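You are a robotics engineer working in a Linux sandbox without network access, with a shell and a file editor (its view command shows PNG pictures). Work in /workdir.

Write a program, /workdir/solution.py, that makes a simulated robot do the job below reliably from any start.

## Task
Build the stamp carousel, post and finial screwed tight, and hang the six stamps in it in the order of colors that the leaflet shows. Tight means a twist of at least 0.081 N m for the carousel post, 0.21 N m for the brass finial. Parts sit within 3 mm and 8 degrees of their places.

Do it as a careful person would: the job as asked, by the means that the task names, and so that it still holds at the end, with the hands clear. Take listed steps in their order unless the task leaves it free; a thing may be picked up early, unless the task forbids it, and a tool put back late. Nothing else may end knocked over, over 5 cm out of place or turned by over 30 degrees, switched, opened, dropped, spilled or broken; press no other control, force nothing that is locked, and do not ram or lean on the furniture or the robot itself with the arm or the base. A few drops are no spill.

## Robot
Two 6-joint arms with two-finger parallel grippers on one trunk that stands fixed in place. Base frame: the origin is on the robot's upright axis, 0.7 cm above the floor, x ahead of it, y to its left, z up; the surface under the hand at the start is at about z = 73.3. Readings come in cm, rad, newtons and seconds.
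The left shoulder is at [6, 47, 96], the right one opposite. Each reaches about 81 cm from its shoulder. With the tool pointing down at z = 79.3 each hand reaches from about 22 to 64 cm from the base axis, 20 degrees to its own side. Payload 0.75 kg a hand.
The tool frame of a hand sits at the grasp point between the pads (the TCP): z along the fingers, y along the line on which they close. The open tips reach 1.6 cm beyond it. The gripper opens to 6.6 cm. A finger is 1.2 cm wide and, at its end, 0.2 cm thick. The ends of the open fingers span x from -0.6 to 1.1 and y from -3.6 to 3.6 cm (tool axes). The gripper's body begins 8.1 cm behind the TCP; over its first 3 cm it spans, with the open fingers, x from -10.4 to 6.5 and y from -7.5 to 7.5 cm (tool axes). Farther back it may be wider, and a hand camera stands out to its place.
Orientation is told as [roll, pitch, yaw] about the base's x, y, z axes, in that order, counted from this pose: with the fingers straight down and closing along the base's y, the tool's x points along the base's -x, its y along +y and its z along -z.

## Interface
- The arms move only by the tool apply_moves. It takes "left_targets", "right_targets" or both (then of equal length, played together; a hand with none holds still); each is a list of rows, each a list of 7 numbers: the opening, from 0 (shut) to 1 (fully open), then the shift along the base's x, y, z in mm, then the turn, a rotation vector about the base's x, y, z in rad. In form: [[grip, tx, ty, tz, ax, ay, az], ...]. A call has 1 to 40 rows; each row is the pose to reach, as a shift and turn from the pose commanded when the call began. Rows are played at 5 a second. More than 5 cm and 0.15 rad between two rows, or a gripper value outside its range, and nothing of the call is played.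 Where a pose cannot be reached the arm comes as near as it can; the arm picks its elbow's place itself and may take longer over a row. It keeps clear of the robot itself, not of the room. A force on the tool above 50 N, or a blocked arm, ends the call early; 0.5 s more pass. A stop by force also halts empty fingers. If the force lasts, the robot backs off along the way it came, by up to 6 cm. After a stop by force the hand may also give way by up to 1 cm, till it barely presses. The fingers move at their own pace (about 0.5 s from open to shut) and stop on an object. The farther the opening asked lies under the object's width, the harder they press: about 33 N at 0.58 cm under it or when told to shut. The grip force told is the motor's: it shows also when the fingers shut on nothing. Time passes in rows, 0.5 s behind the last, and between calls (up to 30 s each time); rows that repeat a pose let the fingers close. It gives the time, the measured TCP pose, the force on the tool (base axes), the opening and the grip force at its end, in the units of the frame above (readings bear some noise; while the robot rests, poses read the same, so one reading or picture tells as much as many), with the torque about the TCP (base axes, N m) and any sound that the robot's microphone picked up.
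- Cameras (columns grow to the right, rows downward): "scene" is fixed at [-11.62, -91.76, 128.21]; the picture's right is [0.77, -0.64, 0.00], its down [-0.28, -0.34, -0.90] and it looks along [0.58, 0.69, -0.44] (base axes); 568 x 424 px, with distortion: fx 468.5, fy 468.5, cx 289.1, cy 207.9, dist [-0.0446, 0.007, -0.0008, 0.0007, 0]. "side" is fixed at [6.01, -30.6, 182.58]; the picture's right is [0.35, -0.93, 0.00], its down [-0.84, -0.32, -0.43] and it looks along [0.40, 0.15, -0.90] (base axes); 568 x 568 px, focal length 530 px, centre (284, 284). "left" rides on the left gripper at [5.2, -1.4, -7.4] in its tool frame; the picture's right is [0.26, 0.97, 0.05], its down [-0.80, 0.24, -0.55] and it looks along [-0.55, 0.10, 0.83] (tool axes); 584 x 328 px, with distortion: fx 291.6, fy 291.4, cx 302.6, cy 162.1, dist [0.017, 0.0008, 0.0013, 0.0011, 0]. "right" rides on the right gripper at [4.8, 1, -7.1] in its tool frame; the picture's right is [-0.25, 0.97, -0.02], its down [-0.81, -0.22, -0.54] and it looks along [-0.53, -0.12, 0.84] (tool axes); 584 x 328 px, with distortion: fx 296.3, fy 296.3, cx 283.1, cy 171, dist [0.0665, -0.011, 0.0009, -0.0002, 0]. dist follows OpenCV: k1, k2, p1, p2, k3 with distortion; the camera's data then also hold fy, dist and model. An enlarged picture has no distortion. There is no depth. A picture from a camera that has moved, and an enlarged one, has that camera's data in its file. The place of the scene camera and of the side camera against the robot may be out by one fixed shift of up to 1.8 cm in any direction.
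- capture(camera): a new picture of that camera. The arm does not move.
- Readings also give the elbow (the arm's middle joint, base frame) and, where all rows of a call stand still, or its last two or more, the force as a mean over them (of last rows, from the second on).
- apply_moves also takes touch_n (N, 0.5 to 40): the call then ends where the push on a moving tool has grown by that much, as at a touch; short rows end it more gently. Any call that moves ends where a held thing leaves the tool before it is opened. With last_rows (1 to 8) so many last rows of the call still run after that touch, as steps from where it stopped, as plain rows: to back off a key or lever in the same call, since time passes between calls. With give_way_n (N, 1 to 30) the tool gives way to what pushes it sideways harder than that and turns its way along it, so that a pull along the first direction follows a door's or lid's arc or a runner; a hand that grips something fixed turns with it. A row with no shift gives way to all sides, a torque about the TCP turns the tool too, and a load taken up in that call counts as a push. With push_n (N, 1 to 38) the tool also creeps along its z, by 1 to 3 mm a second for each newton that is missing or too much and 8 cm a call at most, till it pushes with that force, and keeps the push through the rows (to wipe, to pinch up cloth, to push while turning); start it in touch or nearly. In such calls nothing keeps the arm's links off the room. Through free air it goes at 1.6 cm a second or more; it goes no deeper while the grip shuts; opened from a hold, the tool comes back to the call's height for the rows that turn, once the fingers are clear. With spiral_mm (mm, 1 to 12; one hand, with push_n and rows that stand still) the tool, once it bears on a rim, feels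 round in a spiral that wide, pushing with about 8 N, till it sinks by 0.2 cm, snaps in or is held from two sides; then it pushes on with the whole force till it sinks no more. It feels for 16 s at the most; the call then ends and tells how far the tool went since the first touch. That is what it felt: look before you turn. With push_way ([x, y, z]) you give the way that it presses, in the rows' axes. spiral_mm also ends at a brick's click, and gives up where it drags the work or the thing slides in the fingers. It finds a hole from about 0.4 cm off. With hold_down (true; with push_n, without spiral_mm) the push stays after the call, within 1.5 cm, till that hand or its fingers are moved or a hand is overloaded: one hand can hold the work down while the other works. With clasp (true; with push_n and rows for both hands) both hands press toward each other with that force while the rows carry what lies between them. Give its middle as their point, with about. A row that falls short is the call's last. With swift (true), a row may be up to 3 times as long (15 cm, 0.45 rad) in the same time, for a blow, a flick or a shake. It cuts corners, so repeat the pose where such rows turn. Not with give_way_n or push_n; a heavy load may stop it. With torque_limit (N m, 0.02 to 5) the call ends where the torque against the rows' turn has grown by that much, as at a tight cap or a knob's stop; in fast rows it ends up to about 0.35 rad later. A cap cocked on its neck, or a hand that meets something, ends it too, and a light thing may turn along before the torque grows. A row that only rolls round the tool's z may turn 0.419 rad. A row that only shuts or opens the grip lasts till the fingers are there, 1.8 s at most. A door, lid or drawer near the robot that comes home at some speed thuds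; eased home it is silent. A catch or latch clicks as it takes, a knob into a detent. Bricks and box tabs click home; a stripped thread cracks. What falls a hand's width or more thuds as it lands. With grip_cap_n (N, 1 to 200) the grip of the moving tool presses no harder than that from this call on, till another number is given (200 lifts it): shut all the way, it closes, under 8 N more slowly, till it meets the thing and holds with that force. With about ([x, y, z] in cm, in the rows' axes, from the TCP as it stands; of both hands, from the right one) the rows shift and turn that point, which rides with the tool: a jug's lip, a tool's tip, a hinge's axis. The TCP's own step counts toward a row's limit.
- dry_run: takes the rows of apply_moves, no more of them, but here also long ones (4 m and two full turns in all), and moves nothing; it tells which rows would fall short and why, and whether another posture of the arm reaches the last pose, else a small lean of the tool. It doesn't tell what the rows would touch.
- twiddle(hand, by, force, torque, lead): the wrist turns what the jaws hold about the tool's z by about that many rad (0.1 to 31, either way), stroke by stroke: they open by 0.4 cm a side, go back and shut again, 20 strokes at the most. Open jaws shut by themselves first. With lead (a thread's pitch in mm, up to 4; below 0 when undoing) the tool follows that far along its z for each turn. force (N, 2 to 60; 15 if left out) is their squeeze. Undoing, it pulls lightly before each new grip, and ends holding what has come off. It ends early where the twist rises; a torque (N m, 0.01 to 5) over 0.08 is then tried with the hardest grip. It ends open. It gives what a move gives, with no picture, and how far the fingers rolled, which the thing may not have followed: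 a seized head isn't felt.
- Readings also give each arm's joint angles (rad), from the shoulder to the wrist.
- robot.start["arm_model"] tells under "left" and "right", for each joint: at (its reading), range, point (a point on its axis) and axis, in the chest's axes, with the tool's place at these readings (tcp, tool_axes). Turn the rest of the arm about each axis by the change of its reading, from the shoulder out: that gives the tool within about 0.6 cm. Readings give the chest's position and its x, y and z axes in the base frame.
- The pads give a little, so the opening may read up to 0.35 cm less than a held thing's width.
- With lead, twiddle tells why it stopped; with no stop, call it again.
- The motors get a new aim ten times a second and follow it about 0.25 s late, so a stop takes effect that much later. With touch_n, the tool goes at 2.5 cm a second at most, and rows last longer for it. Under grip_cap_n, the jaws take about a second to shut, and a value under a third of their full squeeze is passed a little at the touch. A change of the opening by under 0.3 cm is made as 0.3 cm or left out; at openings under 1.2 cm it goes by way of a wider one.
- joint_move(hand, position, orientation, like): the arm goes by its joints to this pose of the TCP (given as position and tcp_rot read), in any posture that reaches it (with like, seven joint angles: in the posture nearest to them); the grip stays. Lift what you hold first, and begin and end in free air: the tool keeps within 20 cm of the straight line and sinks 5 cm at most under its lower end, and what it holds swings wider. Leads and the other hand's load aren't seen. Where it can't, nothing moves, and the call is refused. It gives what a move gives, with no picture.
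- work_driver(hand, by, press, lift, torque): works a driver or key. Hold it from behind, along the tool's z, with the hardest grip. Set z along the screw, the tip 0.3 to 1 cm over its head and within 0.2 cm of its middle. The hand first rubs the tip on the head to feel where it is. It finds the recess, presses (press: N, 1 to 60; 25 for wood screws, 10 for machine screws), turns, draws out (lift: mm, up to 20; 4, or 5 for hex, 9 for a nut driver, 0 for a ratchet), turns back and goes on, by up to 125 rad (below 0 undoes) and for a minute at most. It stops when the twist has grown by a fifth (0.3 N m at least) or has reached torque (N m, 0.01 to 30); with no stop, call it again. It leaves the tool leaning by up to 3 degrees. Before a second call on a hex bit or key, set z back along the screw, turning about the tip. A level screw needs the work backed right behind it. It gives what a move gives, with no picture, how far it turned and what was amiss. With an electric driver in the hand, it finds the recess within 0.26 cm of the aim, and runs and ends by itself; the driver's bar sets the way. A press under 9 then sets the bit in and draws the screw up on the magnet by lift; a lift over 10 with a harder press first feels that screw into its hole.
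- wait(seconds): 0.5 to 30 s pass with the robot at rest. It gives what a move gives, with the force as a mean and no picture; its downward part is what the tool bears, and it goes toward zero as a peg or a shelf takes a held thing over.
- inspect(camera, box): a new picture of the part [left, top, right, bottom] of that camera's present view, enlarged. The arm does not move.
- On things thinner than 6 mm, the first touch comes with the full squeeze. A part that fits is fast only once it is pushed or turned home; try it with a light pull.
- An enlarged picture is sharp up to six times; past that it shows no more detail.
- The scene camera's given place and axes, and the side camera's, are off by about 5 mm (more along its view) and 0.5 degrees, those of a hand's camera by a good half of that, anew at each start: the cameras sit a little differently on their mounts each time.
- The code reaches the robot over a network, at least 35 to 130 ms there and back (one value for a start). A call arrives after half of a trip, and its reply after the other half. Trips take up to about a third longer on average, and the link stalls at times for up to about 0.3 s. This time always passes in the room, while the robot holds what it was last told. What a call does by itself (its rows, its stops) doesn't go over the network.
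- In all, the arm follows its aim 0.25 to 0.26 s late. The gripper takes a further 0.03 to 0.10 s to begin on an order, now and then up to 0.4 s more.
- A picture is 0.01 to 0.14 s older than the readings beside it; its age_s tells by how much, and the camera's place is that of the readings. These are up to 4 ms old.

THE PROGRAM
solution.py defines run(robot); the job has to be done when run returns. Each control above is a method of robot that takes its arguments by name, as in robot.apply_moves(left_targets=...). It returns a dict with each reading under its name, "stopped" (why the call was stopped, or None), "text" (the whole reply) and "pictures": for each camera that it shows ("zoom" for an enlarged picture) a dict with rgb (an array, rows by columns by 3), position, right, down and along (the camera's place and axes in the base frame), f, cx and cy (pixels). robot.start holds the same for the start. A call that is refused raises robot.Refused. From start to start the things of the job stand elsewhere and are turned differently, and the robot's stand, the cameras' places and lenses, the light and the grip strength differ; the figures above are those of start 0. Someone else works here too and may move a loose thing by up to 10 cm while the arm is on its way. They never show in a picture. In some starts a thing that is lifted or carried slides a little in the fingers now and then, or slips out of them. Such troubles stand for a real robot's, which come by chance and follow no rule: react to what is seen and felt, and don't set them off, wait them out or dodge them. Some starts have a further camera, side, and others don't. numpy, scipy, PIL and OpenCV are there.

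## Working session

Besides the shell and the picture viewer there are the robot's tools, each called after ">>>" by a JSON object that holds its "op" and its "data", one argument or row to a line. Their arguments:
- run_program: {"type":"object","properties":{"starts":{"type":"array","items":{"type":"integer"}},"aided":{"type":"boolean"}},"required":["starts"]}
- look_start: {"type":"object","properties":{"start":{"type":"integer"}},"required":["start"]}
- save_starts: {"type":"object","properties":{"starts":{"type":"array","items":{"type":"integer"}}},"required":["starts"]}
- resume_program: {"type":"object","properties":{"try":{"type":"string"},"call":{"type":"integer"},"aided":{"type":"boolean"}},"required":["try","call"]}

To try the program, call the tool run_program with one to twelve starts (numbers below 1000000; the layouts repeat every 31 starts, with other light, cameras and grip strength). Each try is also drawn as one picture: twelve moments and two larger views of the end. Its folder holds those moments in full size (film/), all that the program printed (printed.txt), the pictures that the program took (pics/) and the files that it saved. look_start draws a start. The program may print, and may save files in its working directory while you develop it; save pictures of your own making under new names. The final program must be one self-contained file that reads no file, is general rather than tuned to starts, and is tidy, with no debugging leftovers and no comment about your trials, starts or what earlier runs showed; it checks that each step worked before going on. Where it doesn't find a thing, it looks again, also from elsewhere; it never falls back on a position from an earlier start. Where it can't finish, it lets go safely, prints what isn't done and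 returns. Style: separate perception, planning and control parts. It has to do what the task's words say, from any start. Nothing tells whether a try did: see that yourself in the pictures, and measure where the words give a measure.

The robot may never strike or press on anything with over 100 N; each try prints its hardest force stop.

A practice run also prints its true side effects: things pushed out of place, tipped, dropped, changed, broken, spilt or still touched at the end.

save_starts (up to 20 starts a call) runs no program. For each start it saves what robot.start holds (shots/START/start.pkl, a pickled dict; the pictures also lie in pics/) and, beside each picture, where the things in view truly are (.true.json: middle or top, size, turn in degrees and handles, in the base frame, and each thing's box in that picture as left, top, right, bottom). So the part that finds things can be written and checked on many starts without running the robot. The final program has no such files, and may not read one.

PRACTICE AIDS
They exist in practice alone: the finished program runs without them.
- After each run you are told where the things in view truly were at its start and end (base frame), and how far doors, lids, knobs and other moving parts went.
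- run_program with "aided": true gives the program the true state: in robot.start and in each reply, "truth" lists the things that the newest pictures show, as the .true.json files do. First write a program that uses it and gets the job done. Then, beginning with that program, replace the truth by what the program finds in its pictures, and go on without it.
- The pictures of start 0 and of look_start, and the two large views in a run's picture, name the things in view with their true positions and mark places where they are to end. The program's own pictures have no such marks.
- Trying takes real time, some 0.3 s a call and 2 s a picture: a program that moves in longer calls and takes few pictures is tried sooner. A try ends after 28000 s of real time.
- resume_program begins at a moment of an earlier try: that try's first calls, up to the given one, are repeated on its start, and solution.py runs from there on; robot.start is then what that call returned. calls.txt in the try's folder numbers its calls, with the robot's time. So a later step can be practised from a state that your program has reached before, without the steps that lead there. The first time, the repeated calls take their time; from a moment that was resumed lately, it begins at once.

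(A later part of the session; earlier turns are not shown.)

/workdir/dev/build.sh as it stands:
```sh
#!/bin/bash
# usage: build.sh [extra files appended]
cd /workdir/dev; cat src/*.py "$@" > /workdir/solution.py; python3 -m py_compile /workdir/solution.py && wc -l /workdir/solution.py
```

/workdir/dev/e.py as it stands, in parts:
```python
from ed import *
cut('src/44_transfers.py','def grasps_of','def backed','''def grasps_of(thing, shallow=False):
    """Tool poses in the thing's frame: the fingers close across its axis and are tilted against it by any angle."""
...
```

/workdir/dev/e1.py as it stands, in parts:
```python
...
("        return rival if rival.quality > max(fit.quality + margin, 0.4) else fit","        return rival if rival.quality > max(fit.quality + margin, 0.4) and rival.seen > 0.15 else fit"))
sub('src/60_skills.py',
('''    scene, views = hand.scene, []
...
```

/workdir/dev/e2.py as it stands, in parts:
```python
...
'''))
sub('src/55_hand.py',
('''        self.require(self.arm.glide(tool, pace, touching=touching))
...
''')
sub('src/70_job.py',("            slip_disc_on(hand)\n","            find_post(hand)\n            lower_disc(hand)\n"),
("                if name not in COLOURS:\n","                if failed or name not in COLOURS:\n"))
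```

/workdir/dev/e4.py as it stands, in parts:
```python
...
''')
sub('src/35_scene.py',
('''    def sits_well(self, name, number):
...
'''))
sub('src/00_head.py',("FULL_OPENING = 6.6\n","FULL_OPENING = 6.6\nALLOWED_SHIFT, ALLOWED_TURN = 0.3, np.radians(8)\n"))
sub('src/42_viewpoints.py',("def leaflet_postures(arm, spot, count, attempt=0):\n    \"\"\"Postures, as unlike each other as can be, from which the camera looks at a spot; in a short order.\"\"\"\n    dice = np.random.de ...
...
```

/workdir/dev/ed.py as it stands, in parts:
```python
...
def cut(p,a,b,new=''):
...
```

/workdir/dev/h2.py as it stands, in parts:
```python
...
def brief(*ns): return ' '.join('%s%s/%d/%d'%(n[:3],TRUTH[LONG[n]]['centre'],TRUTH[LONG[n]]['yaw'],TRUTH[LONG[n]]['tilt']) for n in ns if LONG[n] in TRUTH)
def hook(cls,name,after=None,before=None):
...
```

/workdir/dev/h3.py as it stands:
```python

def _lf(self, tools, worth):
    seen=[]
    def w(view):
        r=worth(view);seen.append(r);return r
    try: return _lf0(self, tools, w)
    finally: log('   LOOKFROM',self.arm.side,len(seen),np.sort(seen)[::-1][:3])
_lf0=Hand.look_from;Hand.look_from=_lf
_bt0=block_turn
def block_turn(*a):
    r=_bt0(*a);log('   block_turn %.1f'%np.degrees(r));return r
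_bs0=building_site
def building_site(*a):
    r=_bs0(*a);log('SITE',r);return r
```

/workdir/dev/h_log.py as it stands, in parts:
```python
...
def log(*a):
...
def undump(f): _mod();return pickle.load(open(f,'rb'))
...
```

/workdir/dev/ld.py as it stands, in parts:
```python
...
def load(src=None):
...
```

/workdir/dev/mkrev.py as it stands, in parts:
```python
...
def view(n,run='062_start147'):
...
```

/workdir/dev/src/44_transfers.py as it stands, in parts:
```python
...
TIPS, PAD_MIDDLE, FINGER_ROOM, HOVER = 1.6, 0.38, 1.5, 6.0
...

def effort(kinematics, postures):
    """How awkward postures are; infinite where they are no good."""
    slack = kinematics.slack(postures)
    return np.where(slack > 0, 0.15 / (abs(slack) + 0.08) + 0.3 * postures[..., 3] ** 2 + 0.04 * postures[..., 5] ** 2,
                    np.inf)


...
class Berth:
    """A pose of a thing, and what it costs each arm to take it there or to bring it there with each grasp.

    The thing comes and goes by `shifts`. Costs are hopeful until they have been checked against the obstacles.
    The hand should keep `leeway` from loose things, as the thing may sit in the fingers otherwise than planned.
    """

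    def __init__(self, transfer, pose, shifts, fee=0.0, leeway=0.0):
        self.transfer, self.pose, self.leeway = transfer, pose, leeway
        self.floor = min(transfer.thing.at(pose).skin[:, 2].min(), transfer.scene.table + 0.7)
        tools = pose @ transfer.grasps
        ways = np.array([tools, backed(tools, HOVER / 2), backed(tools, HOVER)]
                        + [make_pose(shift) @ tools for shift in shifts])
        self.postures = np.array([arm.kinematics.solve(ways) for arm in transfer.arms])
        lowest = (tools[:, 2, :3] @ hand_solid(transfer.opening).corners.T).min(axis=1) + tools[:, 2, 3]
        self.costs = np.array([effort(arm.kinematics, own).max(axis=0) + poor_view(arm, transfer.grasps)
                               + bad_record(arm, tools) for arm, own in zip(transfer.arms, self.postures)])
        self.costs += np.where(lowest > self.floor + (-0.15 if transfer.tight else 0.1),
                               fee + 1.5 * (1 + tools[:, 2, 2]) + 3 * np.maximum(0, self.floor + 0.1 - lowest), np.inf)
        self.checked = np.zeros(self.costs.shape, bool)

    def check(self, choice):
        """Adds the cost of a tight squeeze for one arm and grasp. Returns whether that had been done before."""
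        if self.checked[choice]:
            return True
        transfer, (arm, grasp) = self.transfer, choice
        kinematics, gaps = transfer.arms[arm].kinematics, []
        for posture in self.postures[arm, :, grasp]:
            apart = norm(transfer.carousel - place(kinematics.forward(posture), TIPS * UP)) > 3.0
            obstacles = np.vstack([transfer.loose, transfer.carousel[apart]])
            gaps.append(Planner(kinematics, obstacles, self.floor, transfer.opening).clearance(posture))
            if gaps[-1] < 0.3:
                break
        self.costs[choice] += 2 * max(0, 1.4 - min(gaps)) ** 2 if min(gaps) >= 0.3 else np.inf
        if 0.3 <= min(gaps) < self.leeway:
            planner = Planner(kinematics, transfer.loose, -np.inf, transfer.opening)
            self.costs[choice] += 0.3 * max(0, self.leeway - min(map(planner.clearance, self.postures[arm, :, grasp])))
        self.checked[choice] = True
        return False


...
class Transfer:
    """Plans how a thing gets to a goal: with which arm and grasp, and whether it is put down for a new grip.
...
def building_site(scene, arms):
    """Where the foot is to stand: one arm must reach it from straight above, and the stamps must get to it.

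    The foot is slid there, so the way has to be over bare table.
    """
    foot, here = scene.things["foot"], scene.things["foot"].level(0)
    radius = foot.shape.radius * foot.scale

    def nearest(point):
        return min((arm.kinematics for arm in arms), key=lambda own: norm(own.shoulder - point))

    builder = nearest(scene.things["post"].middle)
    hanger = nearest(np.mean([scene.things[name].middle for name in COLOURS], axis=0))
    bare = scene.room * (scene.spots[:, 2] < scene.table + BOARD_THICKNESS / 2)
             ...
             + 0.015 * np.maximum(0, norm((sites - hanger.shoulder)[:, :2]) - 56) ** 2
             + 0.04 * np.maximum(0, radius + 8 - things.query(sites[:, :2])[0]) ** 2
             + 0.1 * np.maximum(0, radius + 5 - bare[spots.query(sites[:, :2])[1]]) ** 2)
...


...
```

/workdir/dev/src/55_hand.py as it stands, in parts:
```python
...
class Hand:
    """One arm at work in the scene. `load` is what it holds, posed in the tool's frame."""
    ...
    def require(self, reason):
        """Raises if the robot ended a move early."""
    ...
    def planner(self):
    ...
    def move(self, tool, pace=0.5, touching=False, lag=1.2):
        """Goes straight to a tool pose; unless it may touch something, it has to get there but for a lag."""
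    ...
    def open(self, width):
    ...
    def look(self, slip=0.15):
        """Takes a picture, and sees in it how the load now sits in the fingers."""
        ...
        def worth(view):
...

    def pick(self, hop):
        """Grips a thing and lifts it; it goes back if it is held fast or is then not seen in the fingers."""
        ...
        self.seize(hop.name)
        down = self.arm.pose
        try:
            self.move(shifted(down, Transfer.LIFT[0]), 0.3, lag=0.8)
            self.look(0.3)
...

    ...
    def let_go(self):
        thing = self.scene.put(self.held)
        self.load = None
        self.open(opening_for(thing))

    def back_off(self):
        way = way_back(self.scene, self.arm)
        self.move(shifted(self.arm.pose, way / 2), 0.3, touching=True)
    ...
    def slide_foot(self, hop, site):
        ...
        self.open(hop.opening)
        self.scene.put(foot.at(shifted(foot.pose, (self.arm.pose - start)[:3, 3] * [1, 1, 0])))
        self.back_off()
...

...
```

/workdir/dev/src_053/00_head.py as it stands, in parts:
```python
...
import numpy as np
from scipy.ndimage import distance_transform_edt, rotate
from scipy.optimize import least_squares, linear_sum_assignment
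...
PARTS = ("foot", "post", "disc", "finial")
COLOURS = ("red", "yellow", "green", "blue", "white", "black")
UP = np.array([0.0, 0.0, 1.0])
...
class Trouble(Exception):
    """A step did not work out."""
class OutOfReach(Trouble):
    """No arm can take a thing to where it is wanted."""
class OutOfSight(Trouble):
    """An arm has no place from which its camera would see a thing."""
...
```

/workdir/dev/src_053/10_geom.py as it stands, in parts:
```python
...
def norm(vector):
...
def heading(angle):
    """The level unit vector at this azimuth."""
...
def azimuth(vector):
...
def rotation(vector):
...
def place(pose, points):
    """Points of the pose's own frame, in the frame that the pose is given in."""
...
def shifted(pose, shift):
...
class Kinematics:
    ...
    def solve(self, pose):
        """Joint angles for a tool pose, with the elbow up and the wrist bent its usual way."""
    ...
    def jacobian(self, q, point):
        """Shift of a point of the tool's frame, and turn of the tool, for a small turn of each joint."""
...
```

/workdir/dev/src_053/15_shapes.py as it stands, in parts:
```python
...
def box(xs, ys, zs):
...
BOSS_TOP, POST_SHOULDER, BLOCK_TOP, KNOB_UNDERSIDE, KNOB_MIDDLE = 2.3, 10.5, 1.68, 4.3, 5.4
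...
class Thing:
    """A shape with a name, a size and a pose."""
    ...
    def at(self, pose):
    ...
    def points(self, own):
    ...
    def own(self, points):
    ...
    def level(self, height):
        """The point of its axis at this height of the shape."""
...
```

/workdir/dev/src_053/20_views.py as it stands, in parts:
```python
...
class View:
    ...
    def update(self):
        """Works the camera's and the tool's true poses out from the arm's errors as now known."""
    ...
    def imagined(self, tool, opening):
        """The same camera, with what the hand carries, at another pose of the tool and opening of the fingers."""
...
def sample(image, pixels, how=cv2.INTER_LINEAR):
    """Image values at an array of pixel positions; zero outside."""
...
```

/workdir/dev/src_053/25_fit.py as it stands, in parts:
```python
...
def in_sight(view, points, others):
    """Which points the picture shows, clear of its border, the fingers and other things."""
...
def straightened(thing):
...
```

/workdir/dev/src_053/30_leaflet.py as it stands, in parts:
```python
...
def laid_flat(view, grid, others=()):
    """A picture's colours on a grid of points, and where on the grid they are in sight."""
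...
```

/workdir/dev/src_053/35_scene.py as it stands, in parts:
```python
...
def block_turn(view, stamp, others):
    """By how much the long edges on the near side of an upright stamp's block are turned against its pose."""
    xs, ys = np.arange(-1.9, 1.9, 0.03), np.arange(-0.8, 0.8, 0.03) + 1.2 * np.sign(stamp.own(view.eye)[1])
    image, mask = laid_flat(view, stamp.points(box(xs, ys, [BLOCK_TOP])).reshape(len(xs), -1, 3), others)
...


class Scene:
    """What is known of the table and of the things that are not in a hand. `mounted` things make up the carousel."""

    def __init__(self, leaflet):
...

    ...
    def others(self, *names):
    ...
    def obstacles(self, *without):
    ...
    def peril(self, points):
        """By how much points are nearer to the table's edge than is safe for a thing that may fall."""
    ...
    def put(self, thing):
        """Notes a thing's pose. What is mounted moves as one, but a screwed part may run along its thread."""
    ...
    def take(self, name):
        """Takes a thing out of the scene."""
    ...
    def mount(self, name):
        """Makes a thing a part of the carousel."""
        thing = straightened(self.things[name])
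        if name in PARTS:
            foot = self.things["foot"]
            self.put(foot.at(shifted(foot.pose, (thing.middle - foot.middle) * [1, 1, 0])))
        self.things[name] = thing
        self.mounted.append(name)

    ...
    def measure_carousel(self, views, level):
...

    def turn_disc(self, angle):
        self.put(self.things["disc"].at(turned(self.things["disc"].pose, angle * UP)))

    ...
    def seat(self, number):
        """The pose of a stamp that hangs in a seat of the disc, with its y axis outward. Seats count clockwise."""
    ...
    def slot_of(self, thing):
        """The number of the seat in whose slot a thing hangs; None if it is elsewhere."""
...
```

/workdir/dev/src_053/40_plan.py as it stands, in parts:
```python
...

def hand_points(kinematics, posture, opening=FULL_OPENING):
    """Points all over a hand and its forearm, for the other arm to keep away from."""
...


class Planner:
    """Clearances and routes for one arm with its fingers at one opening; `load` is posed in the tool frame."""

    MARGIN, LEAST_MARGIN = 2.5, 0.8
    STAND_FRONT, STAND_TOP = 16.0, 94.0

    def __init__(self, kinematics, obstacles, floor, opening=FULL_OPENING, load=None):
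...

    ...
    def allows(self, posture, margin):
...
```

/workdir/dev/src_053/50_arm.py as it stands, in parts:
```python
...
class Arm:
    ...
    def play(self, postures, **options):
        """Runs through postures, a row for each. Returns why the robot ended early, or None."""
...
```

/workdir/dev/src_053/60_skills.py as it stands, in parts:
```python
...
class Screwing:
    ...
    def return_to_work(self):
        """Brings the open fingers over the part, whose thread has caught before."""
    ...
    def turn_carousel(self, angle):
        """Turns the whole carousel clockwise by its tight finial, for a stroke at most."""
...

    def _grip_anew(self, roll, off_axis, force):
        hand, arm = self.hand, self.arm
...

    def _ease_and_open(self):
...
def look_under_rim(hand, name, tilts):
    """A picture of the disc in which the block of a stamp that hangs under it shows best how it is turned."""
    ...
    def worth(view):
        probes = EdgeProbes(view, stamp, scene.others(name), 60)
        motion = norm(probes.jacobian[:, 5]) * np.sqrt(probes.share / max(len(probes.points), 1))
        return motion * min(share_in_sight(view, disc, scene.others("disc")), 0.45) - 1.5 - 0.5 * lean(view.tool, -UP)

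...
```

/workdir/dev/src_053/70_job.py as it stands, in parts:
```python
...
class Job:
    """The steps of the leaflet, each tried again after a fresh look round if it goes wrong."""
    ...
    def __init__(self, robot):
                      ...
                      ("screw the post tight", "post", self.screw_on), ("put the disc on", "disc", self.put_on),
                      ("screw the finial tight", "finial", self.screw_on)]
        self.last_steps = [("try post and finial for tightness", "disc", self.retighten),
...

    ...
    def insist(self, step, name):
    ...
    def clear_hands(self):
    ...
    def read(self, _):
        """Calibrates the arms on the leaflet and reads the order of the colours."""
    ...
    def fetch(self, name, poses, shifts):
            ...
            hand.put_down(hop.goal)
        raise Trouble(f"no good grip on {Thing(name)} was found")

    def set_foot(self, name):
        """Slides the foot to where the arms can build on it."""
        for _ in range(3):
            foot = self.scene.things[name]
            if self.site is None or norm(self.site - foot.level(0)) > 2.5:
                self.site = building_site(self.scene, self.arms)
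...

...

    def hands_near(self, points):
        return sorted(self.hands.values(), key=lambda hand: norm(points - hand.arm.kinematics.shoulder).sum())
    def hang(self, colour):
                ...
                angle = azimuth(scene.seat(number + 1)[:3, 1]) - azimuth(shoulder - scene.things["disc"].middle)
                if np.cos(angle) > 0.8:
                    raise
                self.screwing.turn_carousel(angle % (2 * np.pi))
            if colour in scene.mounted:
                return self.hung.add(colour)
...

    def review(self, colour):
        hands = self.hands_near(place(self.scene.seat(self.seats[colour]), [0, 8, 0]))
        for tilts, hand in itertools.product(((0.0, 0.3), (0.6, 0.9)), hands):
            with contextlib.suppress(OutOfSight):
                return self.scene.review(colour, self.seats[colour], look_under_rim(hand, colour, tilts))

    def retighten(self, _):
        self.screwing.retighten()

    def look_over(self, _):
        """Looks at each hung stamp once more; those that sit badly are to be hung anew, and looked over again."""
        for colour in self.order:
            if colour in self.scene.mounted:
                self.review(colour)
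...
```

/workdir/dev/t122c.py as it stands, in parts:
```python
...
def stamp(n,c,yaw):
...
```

```bash
cd /workdir/dev; cp -r src src_062; cat ed.py | head -20; python3 - <<'E'
import re
def sub(f,a,b):
    s=open('src/'+f).read();assert s.count(a)==1,(f,a,s.count(a));open('src/'+f,'w').write(s.replace(a,b))
# stand
sub('40_plan.py','''def hand_points(''','''STAND = ((16.0, 94.0), (17.9, 85.0))    # the front and the top of the robot's own stand, and of its cross beam


def room_at_stand(points):
    return min(np.maximum(points[:, 0] - front, points[:, 2] - top).min() for front, top in STAND)


def hand_points(''')
sub('40_plan.py','''    STAND_FRONT, STAND_TOP = 16.0, 94.0
''','')
sub('40_plan.py','''self.floor,
                np.maximum(corners[:, 0] - self.STAND_FRONT, corners[:, 2] - self.STAND_TOP).min()]''','''self.floor, room_at_stand(corners)]''')
sub('44_transfers.py','''             + 0.04 * np.maximum(0, radius + 8 -''','''             + 0.06 * np.maximum(0, radius + 7 + max(STAND)[0] - sites[:, 0]) ** 2
             + 0.04 * np.maximum(0, radius + 8 -''')
sub('55_hand.py','''        down = self.arm.pose
        try:
            self.move(shifted(down, Transfer.LIFT[0]), 0.3, lag=0.8)''','''        down = shifted(self.arm.pose, self.leave_stand())
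        try:
            self.move(shifted(down, Transfer.LIFT[0]), 0.3, lag=0.8)''')
sub('55_hand.py','''    def pick(self, hop):''','''    def leave_stand(self):
        """Draws the hand forward if it or its load is at the robot's stand or under its beam. Returns the way."""
        way = max(0, 1.0 - room_at_stand(place(self.arm.pose, self.planner().corners))) * heading(0)
        if way.any():
            self.require(self.arm.play([self.arm.kinematics.solve(shifted(self.arm.pose, way + 0.3 * UP))]))
        return way

    def pick(self, hop):''')
sub('55_hand.py','''            self.load = None
        here = self.arm.pose
''','''            self.load = None
        if self.load and self.scene.slot_of(self.held) is None:
            self.leave_stand()
        here = self.arm.pose
''')
# grace
sub('44_transfers.py','''def effort(kinematics, postures):
    """How awkward postures are; infinite where they are no good."""
    slack = kinematics.slack(postures)
    return np.where(slack > 0, 0.15 / (abs(slack) + 0.08) + 0.3 * postures[..., 3] ** 2 + 0.04 * postures[..., 5] ** 2,
                    np.inf)
''','''def effort(kinematics, postures, grace=0.0):
    """How awkward postures are; infinite where they lack more slack than the grace."""
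    slack = kinematics.slack(postures)
    costs = 0.15 / (np.maximum(slack, 0) + 0.08) + 0.3 * postures[..., 3] ** 2 + 0.04 * postures[..., 5] ** 2
    return np.where(slack > -grace, costs - 10 * np.minimum(slack, 0), np.inf)
''')
sub('44_transfers.py','''as the thing may sit in the fingers otherwise than planned.
''','''as the thing may sit in the fingers otherwise than planned.
    Where the thing now lies, an arm may go a little nearer to its limits, as nothing is put down just as planned.
''')
sub('44_transfers.py','''    def __init__(self, transfer, pose, shifts, fee=0.0, leeway=0.0):
''','''    GRACE = 0.07

    def __init__(self, transfer, pose, shifts, fee=0.0, leeway=0.0):
''')
sub('44_transfers.py','''        tools = pose @ transfer.grasps
''','''        tools, grace = pose @ transfer.grasps, self.GRACE * (pose is transfer.thing.pose)
''')
sub('44_transfers.py','effort(arm.kinematics, own).max','effort(arm.kinematics, own, grace).max')
sub('70_job.py','raise Trouble(f"no good grip','raise OutOfReach(f"no good grip')
sub('70_job.py','''        for _ in range(3):
            try:
                Hanging''','''        for count in range(3):
            try:
                Hanging''')
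sub('70_job.py','''                if np.cos(angle) > 0.8:
                    raise
                self.screwing.turn_carousel(angle % (2 * np.pi))
''','''                facing = np.cos(angle) > 0.8
                if facing and count:
                    raise
                self.screwing.turn_carousel(np.pi / 3 if facing else angle % (2 * np.pi))
''')
# review
s=open('src/35_scene.py').read()
a=s.index('    xs, ys = np.arange(-1.9');b=s.index('\n\nclass Scene')
s=s[:a]+'''    steps, along, across = np.arange(-2.85, 2.86, 0.03), np.arange(-1.9, 1.9, 0.06), np.arange(0.7, 1.9, 0.03)
    image, mask = laid_flat(view, stamp.points(box(steps, steps, [BLOCK_TOP])).reshape(len(steps), -1, 3), others)

    def contrast(angle):
        axes = rotation(angle * UP)
        strip = box(along, across * np.sign(stamp.own(view.eye) @ axes[:, 1]), [0]) @ axes.T
        pixels = (strip[:, 1::-1].reshape(len(along), -1, 2) - steps[0]) / (steps[1] - steps[0])
        rise = np.gradient(sample(image, pixels), axis=1) * sample(np.float32(mask), pixels)[..., None]
        return norm(rise.mean(axis=0).ravel())

    return max(np.radians(np.arange(-90, 90, 0.5)), key=contrast)
'''+s[b:]
open('src/35_scene.py','w').write(s)
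sub('00_head.py','distance_transform_edt, rotate','distance_transform_edt')
sub('60_skills.py','''        motion = norm(probes.jacobian[:, 5]) * np.sqrt(probes.share / max(len(probes.points), 1))
''','''        side = stamp.points(box(np.linspace(-1.9, 1.9, 12), [np.sign(stamp.own(view.eye)[1])], [1.0]))
        motion = (norm(probes.jacobian[:, 5]) * np.sqrt(probes.share / max(len(probes.points), 1))
                  * in_sight(view, side, scene.others(name)).mean())
''')
E
grep -n "rotate(" src/*.py; python3 t147.py 2>&1 | tail -5; sed -i 's/ev=\[\]/ev=[]/' trev.py; python3 trev.py | cut -c1-50 | awk '{print}' | column -c 200
```

```text
def sub(p,*pairs):
    s=open(p).read()
    for a,b in pairs:
        assert a in s,(p,a);s=s.replace(a,b)
    open(p,'w').write(s)
def cut(p,a,b,new=''):
    s=open(p).read();i=s.index(a);j=s.index(b,i) if b else len(s);open(p,'w').write(s[:i]+new+s[j:])
9.48215065782826 left [49.6   4.2  73.61]
0 5.467206372551436 right True 0.0076192580507680185 [ 0.98  1.09  0.74 -0.48  0.9   0.94]
0.1 5.388982562411624 right True 0.0016387011309900723 [ 0.97  1.1   0.73 -0.48  0.9   0.94]
0.3 4.436801134571402 right True 0.07638554480166271 [ 0.93  1.03  0.88 -0.34  0.72  0.61]
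0.6 4.113668576075817 right True 0.06171355083430419 [ 0.93  1.04  0.85 -0.34  0.73  0.6 ]bash: column: command not found
```

```bash
cd /workdir/dev; python3 - <<'E'
from ed import *
sub('src/55_hand.py',('''        down = shifted(self.arm.pose, self.leave_stand())
''','''        self.leave_stand()
        down = self.arm.pose
'''),('''under its beam. Returns the way."""
        way = max(0, 1.0 - room_at_stand(place(self.arm.pose, self.planner().corners))) * heading(0)
        if way.any():
            self.require(self.arm.play([self.arm.kinematics.solve(shifted(self.arm.pose, way + 0.3 * UP))]))
        return way
''','''under its beam."""
        lack = 1.0 - room_at_stand(place(self.arm.pose, self.planner().corners))
        if lack > 0:
            self.require(self.arm.play([self.arm.kinematics.solve(shifted(self.arm.pose, [lack, 0, 0.3]))]))
'''))
E
python3 trev.py | cut -c1-46 | paste - - - ; cat > tview.py <<'E'
from ld import *
import time
m=load();globals().update(m.__dict__)
class Got(Exception): pass
def lf(self,tools,worth):
    planner=Planner(self.arm.kinematics,self.scene.obstacles(),self.scene.table+.6)
    tools=[t for t in tools if planner.allows(self.arm.kinematics.solve(t),1.5)]
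    return max([worth(self.view.imagined(t,6.6)) for t in tools],default=-9)
Hand.look_from=lf;Hand.open=lambda *a:None
for run in sys.argv[1:]:
    last=sorted(glob.glob('../runs/%s/ck_*.pkl'%run),key=lambda f:int(f[:-4].split('_')[-1]))[-1]
    job,T=undump(last[8:]);sc=job.scene
    for k in range(3):
        for c in COLOURS:
            t0=time.time()
            print(run,'%4d'%np.degrees(azimuth(sc.things[c].middle-sc.things['disc'].middle)),np.array([look_under_rim(h,c,t) for t in((0,.3),(.6,.9)) for h in job.hands.values()]),'%.0fs'%(time.time()-t0),flush=True)
        sc.turn_disc(np.radians(20))
E
python3 tview.py 063_start178 | sort -k2 -n
```

```text
147 1061 gre edge 0.40 true 1 bt 0.5 [0.83 0.7	147 1144 yel edge 0.60 true 5 bt 4.5 [0.81 0.7	147 1426 red edge 1.00 true 2 bt 2.5 [0.89 0.7
147 1460 bla edge 0.45 true -1 bt -1.0 [0.63 0	147 1497 whi edge 0.85 true -1 bt -0.5 [0.82 0	147 1535 blu edge 1.00 true 0 bt 1.0 [0.94 0.5
147 1568 gre edge 1.00 true 1 bt 1.0 [0.84 0.7	147 1571 yel edge 1.00 true 5 bt 5.5 [0.92 0.6	147 1574 red edge 0.80 true 2 bt 3.0 [0.9  0.7
147 1577 bla edge 1.00 true -1 bt -1.0 [0.58 0	147 1580 whi edge 0.80 true -1 bt -0.5 [0.82 0	147 1584 blu edge 0.70 true 0 bt 0.5 [0.88 0.7
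153 744 gre edge 1.00 true 1 bt 1.0 [0.81 0.59	153 812 yel edge 1.00 true 1 bt 0.5 [0.98 0.64	153 880 whi edge 1.00 true 0 bt 0.5 [0.96 0.69
153 1120 bla edge 1.00 true 0 bt -0.5 [0.75 0.	153 1157 red edge 1.00 true 0 bt 0.5 [0.84 0.4	153 1197 blu edge 1.00 true 0 bt 1.0 [0.89 0.6
153 1231 gre edge 1.00 true 1 bt 0.5 [0.87 0.5	153 1234 yel edge 0.90 true 0 bt 0.5 [0.96 0.7	153 1237 whi edge 1.00 true 0 bt 0.0 [0.95 0.7
153 1240 bla edge 1.00 true 0 bt -0.5 [0.83 0.	153 1245 red edge 0.60 true 0 bt 0.5 [0.92 0.7	153 1249 blu edge 1.00 true 1 bt 0.5 [0.93 0.5
184 867 gre edge 1.00 true 0 bt 0.5 [0.84 0.44	184 905 yel edge 1.00 true 0 bt 0.5 [0.97 0.64	184 943 whi edge 0.60 true 0 bt 0.5 [0.79 0.92
184 1008 bla edge 0.65 true 0 bt 0.5 [0.41 0.4	184 1049 red edge 1.00 true -1 bt -0.5 [0.92 0	184 1090 blu edge 0.70 true 0 bt 0.0 [0.94 0.7
184 1165 gre edge 1.00 true 1 bt -0.5 [0.84 0.	184 1168 yel edge 1.00 true 1 bt 0.5 [0.88 0.5	184 1171 whi edge 1.00 true 1 bt 0.5 [0.94 0.7
184 1174 bla edge 1.00 true 0 bt -0.5 [0.56 0.	184 1178 red edge 1.00 true -1 bt -1.0 [0.91 0	184 1181 blu edge 1.00 true 0 bt 0.0 [0.8  0.5
178 919 gre edge 0.95 true 1 bt 1.0 [0.84 0.73	178 954 yel edge 1.00 true 0 bt -0.5 [0.91 0.6	178 993 red edge 1.00 true -1 bt -1.0 [0.92 0.
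178 1027 bla edge 1.00 true 2 bt 1.5 [0.65 0.3	178 1115 whi edge 0.85 true -5 bt -6.0 [0.85 0	178 1147 whi edge 0.80 true -1 bt -1.5 [0.9  0
178 1211 blu edge 1.00 true 3 bt 3.0 [0.76 0.5	178 1240 gre edge 1.00 true 2 bt 1.5 [0.87 0.6	178 1243 yel edge 0.85 true 0 bt -0.5 [0.93 0.
178 1248 red edge 1.00 true 0 bt -0.5 [0.84 0.	178 1252 bla edge 1.00 true 2 bt 1.0 [0.62 0.4	178 1255 whi edge 0.60 true -1 bt -0.5 [0.9  0
178 1258 blu edge 0.95 true 3 bt 2.5 [0.83 0.5	147 775 gre edge 0.50 true 0 bt 14.0 [0.76 0.6	147 800 gre edge 0.55 true -12 bt 15.0 [0.59 0
147 826 gre edge 0.50 true -24 bt 11.5 [0.6  0	147 926 gre edge 0.55 true -34 bt 15.5 [0.74 0	147 948 gre edge 0.55 true -45 bt 10.0 [0.72 0
147 976 gre edge 0.55 true -56 bt 9.5 [0.78 0.	147 1144 gre edge 0.55 true -65 bt 9.5 [0.86 0	147 1169 gre edge 0.55 true -75 bt 9.5 [0.7  0
147 1197 gre edge 1.00 true -88 bt 17.5 [0.71 	147 1294 gre edge 0.55 true 80 bt 83.5 [0.61 0	
063_start178 -161 [-9.    3.77  2.9   3.33] 1s
063_start178 -141 [-9.    3.26  1.09  2.08] 1s
063_start178 -121 [-9.    3.37 -1.95  2.92] 1s
063_start178 -101 [-9.    3.43 -1.95  3.47] 1s
063_start178  -81 [-9.    3.08 -1.95  2.55] 1s
063_start178  -61 [-9.    2.89 -1.95  2.54] 1s
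063_start178  -41 [-9.    2.67 -1.95  1.9 ] 1s
063_start178  -21 [-9.    2.67 -1.95  1.1 ] 1s
063_start178   -1 [-9.    1.78 -1.95  0.81] 1s
063_start178   17 [-9.    2.3  -1.7   1.16] 1s
063_start178   37 [-9.    0.55  2.48 -1.51] 1s
063_start178   57 [-9.    2.89  2.23  1.28] 1s
063_start178   78 [-9.    2.81  2.39  1.1 ] 1s
063_start178   98 [-0.99  2.99  1.68  0.99] 1s
063_start178  118 [-1.62  2.99 -0.3   1.33] 1s
063_start178  138 [-1.44  3.11  1.1   2.45] 1s
063_start178  158 [-0.36  3.41  2.02  2.97] 1s
063_start178  178 [-9.    3.76  2.35  3.46] 1s
```

```bash
cd /workdir/dev; python3 - <<'E'
from ed import *
sub('src/60_skills.py',('scene.others(name)).mean())','scene.others(name)).mean() ** 2)'),
('''    def _grip_anew(self''','''    def draw_carousel(self, way):
        """Draws the whole carousel over the table by its tight finial, with most of its weight in the hand."""
        self.return_to_work()
        self._grip_anew(0.0, PAD_MIDDLE, 200)
        start = self.arm.pose
        for shift in (0.7 * UP, way + 0.7 * UP, way):
            self.hand.move(shifted(start, shift), 0.12, touching=True)
        self._ease_and_open()
        self.scene.shift_carousel((self.arm.pose - start)[:3, 3])
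        self.hand.back_off()
        self.scene.measure_carousel([self.hand.look()], 0.6)

    def _grip_anew(self'''))
sub('src/35_scene.py',('''        thing = straightened(self.things[name])
        if name in PARTS:
            foot = self.things["foot"]
            self.put(foot.at(shifted(foot.pose, (thing.middle - foot.middle) * [1, 1, 0])))
''','''        thing = straightened(self.take(name))
        if name in PARTS:
            self.shift_carousel(thing.middle - self.things["foot"].middle)
'''),('''    def turn_disc(self''','''    def shift_carousel(self, shift):
        self.put(self.things["foot"].at(shifted(self.things["foot"].pose, shift * [1, 1, 0])))

    def turn_disc(self'''))
sub('src/55_hand.py',('self.scene.put(foot.at(shifted(foot.pose, (self.arm.pose - start)[:3, 3] * [1, 1, 0])))','self.scene.shift_carousel((self.arm.pose - start)[:3, 3])'))
sub('src/70_job.py',('''("screw the finial tight", "finial", self.screw_on)]''','''("screw the finial tight", "finial", self.screw_on),
                      ("keep the carousel off the table's edge", "foot", self.keep_off_edge)]'''),
('''    def hands_near(self''','''    def keep_off_edge(self, name):
        """Draws the carousel back to its site if the screwing has made it creep near to the table's edge."""
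        for _ in range(3):
            here = self.scene.things[name].level(0)
            if self.scene.peril(here) < max(self.scene.peril(self.site) + 1.2, 4.5):
                return
            self.screwing.draw_carousel((self.site - here) * [1, 1, 0])
        raise Trouble("the carousel stays near the table's edge")

    def hands_near(self'''))
cut('src/70_job.py','    def review(self','    def retighten','''    def review(self, colour):
        """Sees how a stamp sits in its seat; turns the carousel on if no camera can see that."""
        scene, number = self.scene, self.seats[colour]
        for _ in range(3):
            hands = self.hands_near(place(scene.seat(number), [0, 8, 0]))
            for tilts, hand in itertools.product(((0.0, 0.3), (0.6, 0.9)), hands):
                with contextlib.suppress(OutOfSight):
                    return scene.review(colour, number, look_under_rim(hand, colour, tilts))
            scene.mount(colour)
            self.screwing.turn_carousel(np.pi / 3)
        raise OutOfSight(f"{Thing(colour)} can't be seen in its seat")

''')
E
echo 063_start147/ck_1021.pkl > resume.txt
cat > h_draw.py <<'E'

def _run(self):
    self.steps.insert(0,("edge","foot",self.keep_off_edge))
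    log('peril',self.scene.peril(self.site),self.scene.peril(self.scene.things['foot'].level(0)),brief('foot','disc'))
    self.insist(self.keep_off_edge,'foot')
    log('peril',self.scene.peril(self.scene.things['foot'].level(0)),brief('foot','disc'))
    for way in ([0,3.,0],[0,-3.,0],[-2,0,0],[2,0,0]):
        self.screwing.draw_carousel(np.array(way));log('DRAWN',way,brief('foot','disc'))
    self.clear_hands();return ['x']
Job.run=_run
hook(Hand,'move',lambda r,b,h,P,*a,**k:log('      ',brief('foot','finial')))
verdict=lambda j:''
E
./build.sh h_log.py h2.py h3.py h_draw.py
```

```text
2817 /workdir/solution.py
```

>>> {"op": "resume_program", "data": {
  "try": "063_start147",
  "call": 1021,
  "aided": true
}}

```text
start 147: the program ran to its end; ended at 1481 s after 94 calls; force stops 0; side effects: none; picture: runs/066_start147/film.png
truly, at the start (base frame, cm): carousel foot middle [52.6, -2.7, 75.1], turned -118.0 degrees; stamp holder disc middle [67.0, -38.0, 74.9], turned -25.0 degrees; red office stamp middle [40.7, 21.7, 76.9], turned -107.0 degrees; yellow office stamp middle [55.5, 42.0, 77.5], turned 161.0 degrees; green office stamp middle [53.4, 15.7, 76.9], turned -102.0 degrees; blue office stamp middle [46.2, 41.5, 77.5], turned -124.0 degrees; white office stamp middle [54.0, 24.1, 77.5], turned -52.0 degrees; black office stamp middle [62.7, 40.8, 77.5], turned -70.0 degrees; carousel post middle [50.0, -25.1, 80.5], turned -73.0 degrees; brass finial middle [69.6, -22.1, 75.1], turned 19.0 degrees; stamp board middle [56.6, 30.9, 73.8], turned -85.0 degrees; carousel board middle [58.6, -31.3, 74.3], turned -89.0 degrees
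truly, at the end (base frame, cm): carousel foot middle [45.8, -9.6, 75.1], turned -117.0 degrees; stamp holder disc middle [45.8, -9.5, 87.2], turned -49.0 degrees; red office stamp middle [40.7, 21.7, 76.9], turned -107.0 degrees; yellow office stamp middle [55.5, 42.0, 77.5], turned 161.0 degrees; green office stamp middle [53.4, 15.7, 76.9], turned -102.0 degrees; blue office stamp middle [46.2, 41.5, 77.5], turned -124.0 degrees; white office stamp middle [54.0, 24.1, 77.5], turned -52.0 degrees; black office stamp middle [62.7, 40.8, 77.5], turned -70.0 degrees; carousel post middle [45.8, -9.6, 82.3], turned -145.0 degrees; brass finial middle [45.8, -9.6, 89.0], turned 88.0 degrees; stamp board middle [56.6, 30.9, 73.8], turned -85.0 degrees; carousel board middle [58.7, -31.2, 74.3], turned -89.0 degrees
left: ['x']
```

```bash
cd /workdir/dev; grep -v "fit q" ../runs/066_start147/log.txt | cut -c1-200 | head -120
```

```text
[1021] peril 3.0 6.505184862876661 foo[42.1, -10.5, 75.1]/-118/0 dis[42.1, -10.4, 87.2]/-51/0
[1022] STEP edge cpu 1
[1023]    go right [ 0.78  0.59  1.1  -0.    1.46 -2.4 ] [ 0.  -0.3  0.7]
[1029]    move err [-0.2 -0.   1.2] right p[ 42.75 -10.63  90.22] lean[-0.01 -0.24] F[1.8 0.7 5.7] M[-0.11  0.3   0.03] w4.29 g0
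[1029]        foo[42.1, -10.5, 75.1]/-118/0 fin[42.1, -10.5, 89.0]/86/0
[1029]    settle True 0 [-0.2 -0.   1.2]
[1030]    shut -0.08 right p[ 42.75 -10.61  90.19] lean[-0.01 -0.24] F[-2.  -2.7  4.9] M[ 0.1   0.13 -0.03] w2.67 g30
[1031]    move err [-1.8 -1.1 -3.8] right p[ 42.57 -10.72  90.51] lean[-0.57 -0.81] F[-11.  -10.8 -17.4] M[ 0.36 -0.21  0.01] w2.67 g30
[1031]        foo[41.9, -10.7, 75.4]/-118/0 fin[42.0, -10.6, 89.3]/86/0
[1032]    move err [-2.   0.3 -6.9] right p[46.06 -9.95 90.2 ] lean[-0.7  -0.96] F[-21.3 -18.9  -8. ] M[ 0.31 -0.23 -0.05] w2.67 g30
[1032]        foo[45.4, -9.8, 75.1]/-118/0 fin[45.4, -9.8, 89.0]/87/0
[1033]    move err [-0.9  0.7 -0.3] right p[46.17 -9.91 90.16] lean[-0.21 -0.48] F[ 9.8 11.  13.7] M[-0.41  0.42 -0.07] w2.67 g31
[1033]        foo[45.5, -9.8, 75.1]/-117/0 fin[45.5, -9.8, 89.0]/87/0
[1034]    bear 0 moved [1.  0.6 0.5] right p[46.27 -9.85 90.21] lean[ 0.07 -0.19] F[ 4.7  4.1 -5.8] M[-0.06  0.39 -0.01] w2.67 g30
[1036]    move err [ 0.8 -0.  -2.9] right p[46.51 -9.74 93.14] lean[0.4  0.04] F[-0.9 -0.1 -7.3] M[ 0.27 -0.18  0.03] w4.26 g0
[1036]        foo[45.7, -9.7, 75.1]/-117/0 fin[45.7, -9.7, 89.0]/87/0
[1037]    move err [-0.1  0.6  0.2] right p[46.48 -9.68 96.16] lean[ 0.6  -0.16] F[-19.  -17.8  -6.6] M[ 0.29 -0.18  0.01] w4.26 g0
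[1037]        foo[45.7, -9.7, 75.1]/-117/0 fin[45.7, -9.7, 89.0]/87/0
[1039] peril 3.0382831091067217 foo[45.7, -9.7, 75.1]/-117/0 dis[45.7, -9.6, 87.2]/-50/0
[1040]    go right [ 0.75  0.73  0.85 -0.    1.56 -2.4 ] [-0.8 -0.   0.4]
[1046]    move err [-0.  -0.2  0.3] right p[46.27 -9.88 90.15] lean[-0.03  0.11] F[2.4 3.4 4.6] M[-0.15  0.33  0.04] w4.26 g0
[1046]        foo[45.7, -9.7, 75.1]/-117/0 fin[45.7, -9.7, 89.0]/87/0
[1046]    settle True 0 [-0.  -0.2  0.3]
[1047]    shut -0.08 right p[46.26 -9.89 90.1 ] lean[-0.04 -0.05] F[-11.8  -9.8   1.1] M[ 0.25 -0.14  0.05] w2.67 g30
[1048]    move err [-0.8 -1.5 -4.2] right p[ 46.18 -10.04  90.38] lean[-0.63 -0.59] F[-15.  -13.6 -17.4] M[ 0.35 -0.21 -0.03] w2.67 g30
[1048]        foo[45.5, -9.9, 75.4]/-117/1 fin[45.6, -9.8, 89.3]/87/1
[1049]    move err [ 0.4 -1.7 -6.7] right p[46.3  -7.06 90.13] lean[-0.5  -0.86] F[-21.7 -23.1  -9.3] M[ 0.37 -0.21  0.02] w2.67 g30
[1049]        foo[45.7, -6.9, 75.1]/-117/0 fin[45.7, -6.9, 89.0]/87/0
[1050]    move err [ 0.8 -1.6  0.1] right p[46.34 -7.05 90.11] lean[-0.   -0.55] F[14.5 13.3 13.8] M[-0.3   0.48  0.04] w2.67 g30
[1050]        foo[45.7, -6.9, 75.1]/-117/0 fin[45.7, -6.9, 89.0]/87/0
[1051]    bear 0 moved [ 0.4  1.6 -0.1] right p[46.38 -6.89 90.1 ] lean[ 0.21 -0.2 ] F[ -8.5  -9.8 -10.7] M[ 0.14 -0.28  0.05] w2.67 g30
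[1053]    move err [0.5 1.  0.4] right p[46.5  -6.68 93.23] lean[0.75 0.15] F[-20.1 -20.3  -5.6] M[ 0.32 -0.2   0.04] w4.26 g0
[1053]        foo[45.8, -6.7, 75.1]/-117/0 fin[45.8, -6.7, 89.0]/87/0
[1054]    move err [0.6 0.8 0.8] right p[46.53 -6.62 96.31] lean[0.74 0.17] F[ -9.8 -11.4  -1.5] M[ 0.28 -0.11  0.08] w4.26 g0
[1054]        foo[45.8, -6.7, 75.1]/-117/0 fin[45.8, -6.7, 89.0]/87/0
[1056] DRAWN [0, 3.0, 0] foo[45.8, -6.7, 75.1]/-117/0 dis[45.8, -6.6, 87.2]/-50/0
[1057]    go right [ 0.78  0.88  0.57 -0.    1.69 -2.4 ] [ 0.5  0.9 -0.4]
[1063]    move err [0.  0.3 1.1] right p[46.46 -6.81 90.24] lean[-0.03 -0.22] F[2.3 3.2 5.6] M[-0.25  0.24  0.04] w4.26 g0
[1063]        foo[45.8, -6.7, 75.1]/-117/0 fin[45.8, -6.7, 89.0]/87/0
[1063]    settle True 0 [0.  0.3 1.1]
[1064]    shut -0.08 right p[46.46 -6.82 90.21] lean[-0.11 -0.13] F[-19.2 -18.3   0. ] M[ 0.3  -0.3   0.09] w2.67 g29
[1065]    move err [-0.1  0.  -7. ] right p[46.45 -6.82 90.21] lean[-0.48 -0.33] F[-5.9 -4.8 -1.8] M[ 0.07 -0.12  0.1 ] w2.67 g30
[1065]        foo[45.8, -6.7, 75.1]/-117/0 fin[45.8, -6.7, 89.0]/87/0
[1066]    move err [-2.3  1.7 -7.2] right p[46.23 -9.65 90.19] lean[-0.49 -0.52] F[22.1 23.3 -2.2] M[-0.22  0.15 -0.02] w2.67 g30
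[1066]        foo[45.6, -9.5, 75.1]/-117/0 fin[45.6, -9.5, 89.0]/87/0
[1067]    move err [-2.1  1.6 -0.3] right p[46.25 -9.66 90.18] lean[-0.25 -0.11] F[-3.2  0.1  5.1] M[ 0.19 -0.07 -0.08] w2.67 g30
[1067]        foo[45.6, -9.5, 75.1]/-117/0 fin[45.6, -9.5, 89.0]/87/0
[1068]    bear 0 moved [-0.  -0.1  0.1] right p[46.25 -9.67 90.19] lean[-0.25 -0.11] F[ 1.3  3.5 -0.9] M[-0.14  0.38 -0.02] w2.67 g30
[1070]    move err [1.3 0.2 0.9] right p[46.55 -9.78 93.27] lean[ 0.2  -0.08] F[-0.6 -0.4 -7.7] M[ 0.23 -0.26  0.04] w4.26 g0
[1070]        foo[45.6, -9.5, 75.1]/-117/0 fin[45.6, -9.5, 89.0]/88/0
[1071]    move err [0.4 1.1 0.4] right p[46.59 -9.65 96.31] lean[ 0.4  -0.11] F[-19.9 -18.8  -6.7] M[ 0.27 -0.18  0.02] w4.26 g0
[1071]        foo[45.6, -9.5, 75.1]/-117/0 fin[45.6, -9.5, 89.0]/88/0
[1073] DRAWN [0, -3.0, 0] foo[45.6, -9.5, 75.1]/-117/0 dis[45.6, -9.5, 87.2]/-49/0
[1074]    go right [ 0.75  0.73  0.84 -0.    1.57 -2.4 ] [-1.   0.9  0.2]
[1080]    move err [-0.8  1.6  1.3] right p[46.13 -9.55 90.31] lean[-0.04 -0.05] F[3.  2.6 4.9] M[-0.2   0.31  0.03] w4.26 g0
[1080]        foo[45.6, -9.5, 75.1]/-117/0 fin[45.6, -9.5, 89.0]/88/0
[1081]    settle True 1 [ 0.  -0.3 -1.2]
[1082]    shut -0.08 right p[46.23 -9.76 90.05] lean[-0.2  -0.04] F[-6.9 -4.7  2. ] M[-0.13 -0.17 -0.02] w2.67 g30
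[1083]    move err [-0.4 -2.2 -5.3] right p[46.19 -9.98 90.22] lean[-0.71 -0.51] F[-20.8 -19.5 -15.5] M[ 0.22 -0.35  0.07] w2.67 g30
[1083]        foo[45.5, -9.8, 75.3]/-117/0 fin[45.6, -9.8, 89.2]/88/0
[1084]    move err [ 2.  -2.3 -7. ] right p[44.43 -9.99 90.04] lean[-0.67 -0.69] F[22.2 18.8 -3.4] M[-0.06  0.39  0.04] w2.67 g30
[1084]        foo[43.9, -9.8, 75.1]/-117/0 fin[43.8, -9.8, 89.0]/87/0
[1085]    move err [ 1.8 -2.1 -0.3] right p[44.41 -9.97 90.02] lean[-0.25 -0.38] F[12.8  9.3 11.5] M[-0.29  0.52  0.  ] w2.67 g30
[1085]        foo[43.8, -9.8, 75.1]/-117/0 fin[43.8, -9.8, 89.0]/87/0
[1086]    bear 0 moved [0.2 0.9 0.2] right p[44.43 -9.88 90.04] lean[-0.12 -0.1 ] F[ 7.   5.5 -1.7] M[-0.52  0.23  0.08] w2.67 g30
[1088]    move err [0.3 0.8 0.7] right p[44.32 -9.46 93.09] lean[0.18 0.  ] F[ 0.2  0.8 -6.8] M[ 0.28 -0.16  0.05] w4.26 g0
[1088]        foo[43.8, -9.7, 75.1]/-117/0 fin[43.8, -9.7, 89.0]/87/0
[1089]    move err [1.3 0.6 1.4] right p[44.45 -9.41 96.23] lean[0.39 0.11] F[-7.1 -8.  -3.9] M[ 0.2  -0.09  0.06] w4.26 g0
[1089]        foo[43.8, -9.7, 75.1]/-117/0 fin[43.8, -9.7, 89.0]/87/0
[1091] DRAWN [-2, 0, 0] foo[43.8, -9.7, 75.1]/-117/0 dis[43.8, -9.6, 87.2]/-49/0
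[1092]    go right [ 0.77  0.66  0.97 -0.    1.51 -2.4 ] [ 0.2 -0.6 -0.5]
[1098]    move err [ 1.2 -0.8  0.7] right p[44.56 -9.92 90.21] lean[-0.12  0.04] F[1.8 2.5 4.6] M[-0.15  0.34 -0.05] w4.26 g0
[1098]        foo[43.8, -9.7, 75.1]/-117/0 fin[43.8, -9.7, 89.0]/87/0
[1102]    settle True 4 [-0.3  0.6  1.3]
[1103]    shut -0.08 right p[44.42 -9.83 90.28] lean[-0.13 -0.53] F[-5.6 -4.8  0.2] M[0.29 0.1  0.02] w2.67 g30
[1104]    move err [-0.5 -0.5 -7. ] right p[44.37 -9.88 90.28] lean[-0.54 -1.09] F[-17.  -17.   -8.9] M[ 0.46 -0.25 -0.01] w2.67 g30
[1104]        foo[43.8, -9.7, 75.1]/-117/0 fin[43.8, -9.7, 89.0]/87/0
[1105]    move err [-1.8  0.7 -7.2] right p[46.24 -9.76 90.26] lean[-0.71 -1.27] F[-21.8 -17.7  -8.4] M[ 0.27 -0.27 -0.04] w2.67 g30
[1105]        foo[45.6, -9.6, 75.1]/-117/0 fin[45.6, -9.6, 89.0]/88/0
[1106]    move err [-1.4  0.8 -0.2] right p[46.28 -9.75 90.25] lean[-0.38 -0.79] F[11.2 12.4 13. ] M[-0.44  0.42 -0.05] w2.67 g30
[1106]        foo[45.6, -9.6, 75.1]/-117/0 fin[45.7, -9.6, 89.0]/88/0
[1107]    bear 0 moved [ 0.9 -0.2  0.1] right p[46.37 -9.77 90.26] lean[-0.34 -0.67] F[ -8.1  -7.3 -11.3] M[-0.11  0.16  0.01] w2.67 g30
[1109]    move err [1.1 0.1 1.2] right p[46.68 -9.78 93.57] lean[-0.01 -0.28] F[-5.8 -5.  -5.5] M[ 0.15 -0.31 -0.04] w4.26 g0
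[1109]        foo[45.8, -9.6, 75.1]/-117/0 fin[45.8, -9.6, 89.0]/88/0
[1110]    move err [0.4 0.  0.4] right p[46.72 -9.76 96.61] lean[ 0.11 -0.15] F[-20.8 -18.7  -6.9] M[ 0.12 -0.31 -0.01] w4.26 g0
[1110]        foo[45.8, -9.6, 75.1]/-117/0 fin[45.8, -9.6, 89.0]/88/0
[1112] DRAWN [2, 0, 0] foo[45.8, -9.6, 75.1]/-117/0 dis[45.8, -9.5, 87.2]/-49/0
[1115]    go right [-0.09 -0.39  2.03  0.    1.4  -0.  ] [ 0.   0.8 -0.4]
[1115] END ['x']
```

```bash
cd /workdir/dev; : > resume.txt; ./build.sh; cp ../solution.py cand_067.py; awk 'length>120' ../solution.py; ./build.sh h_log.py h2.py h3.py
```

```text
2688 /workdir/solution.py
2805 /workdir/solution.py
```

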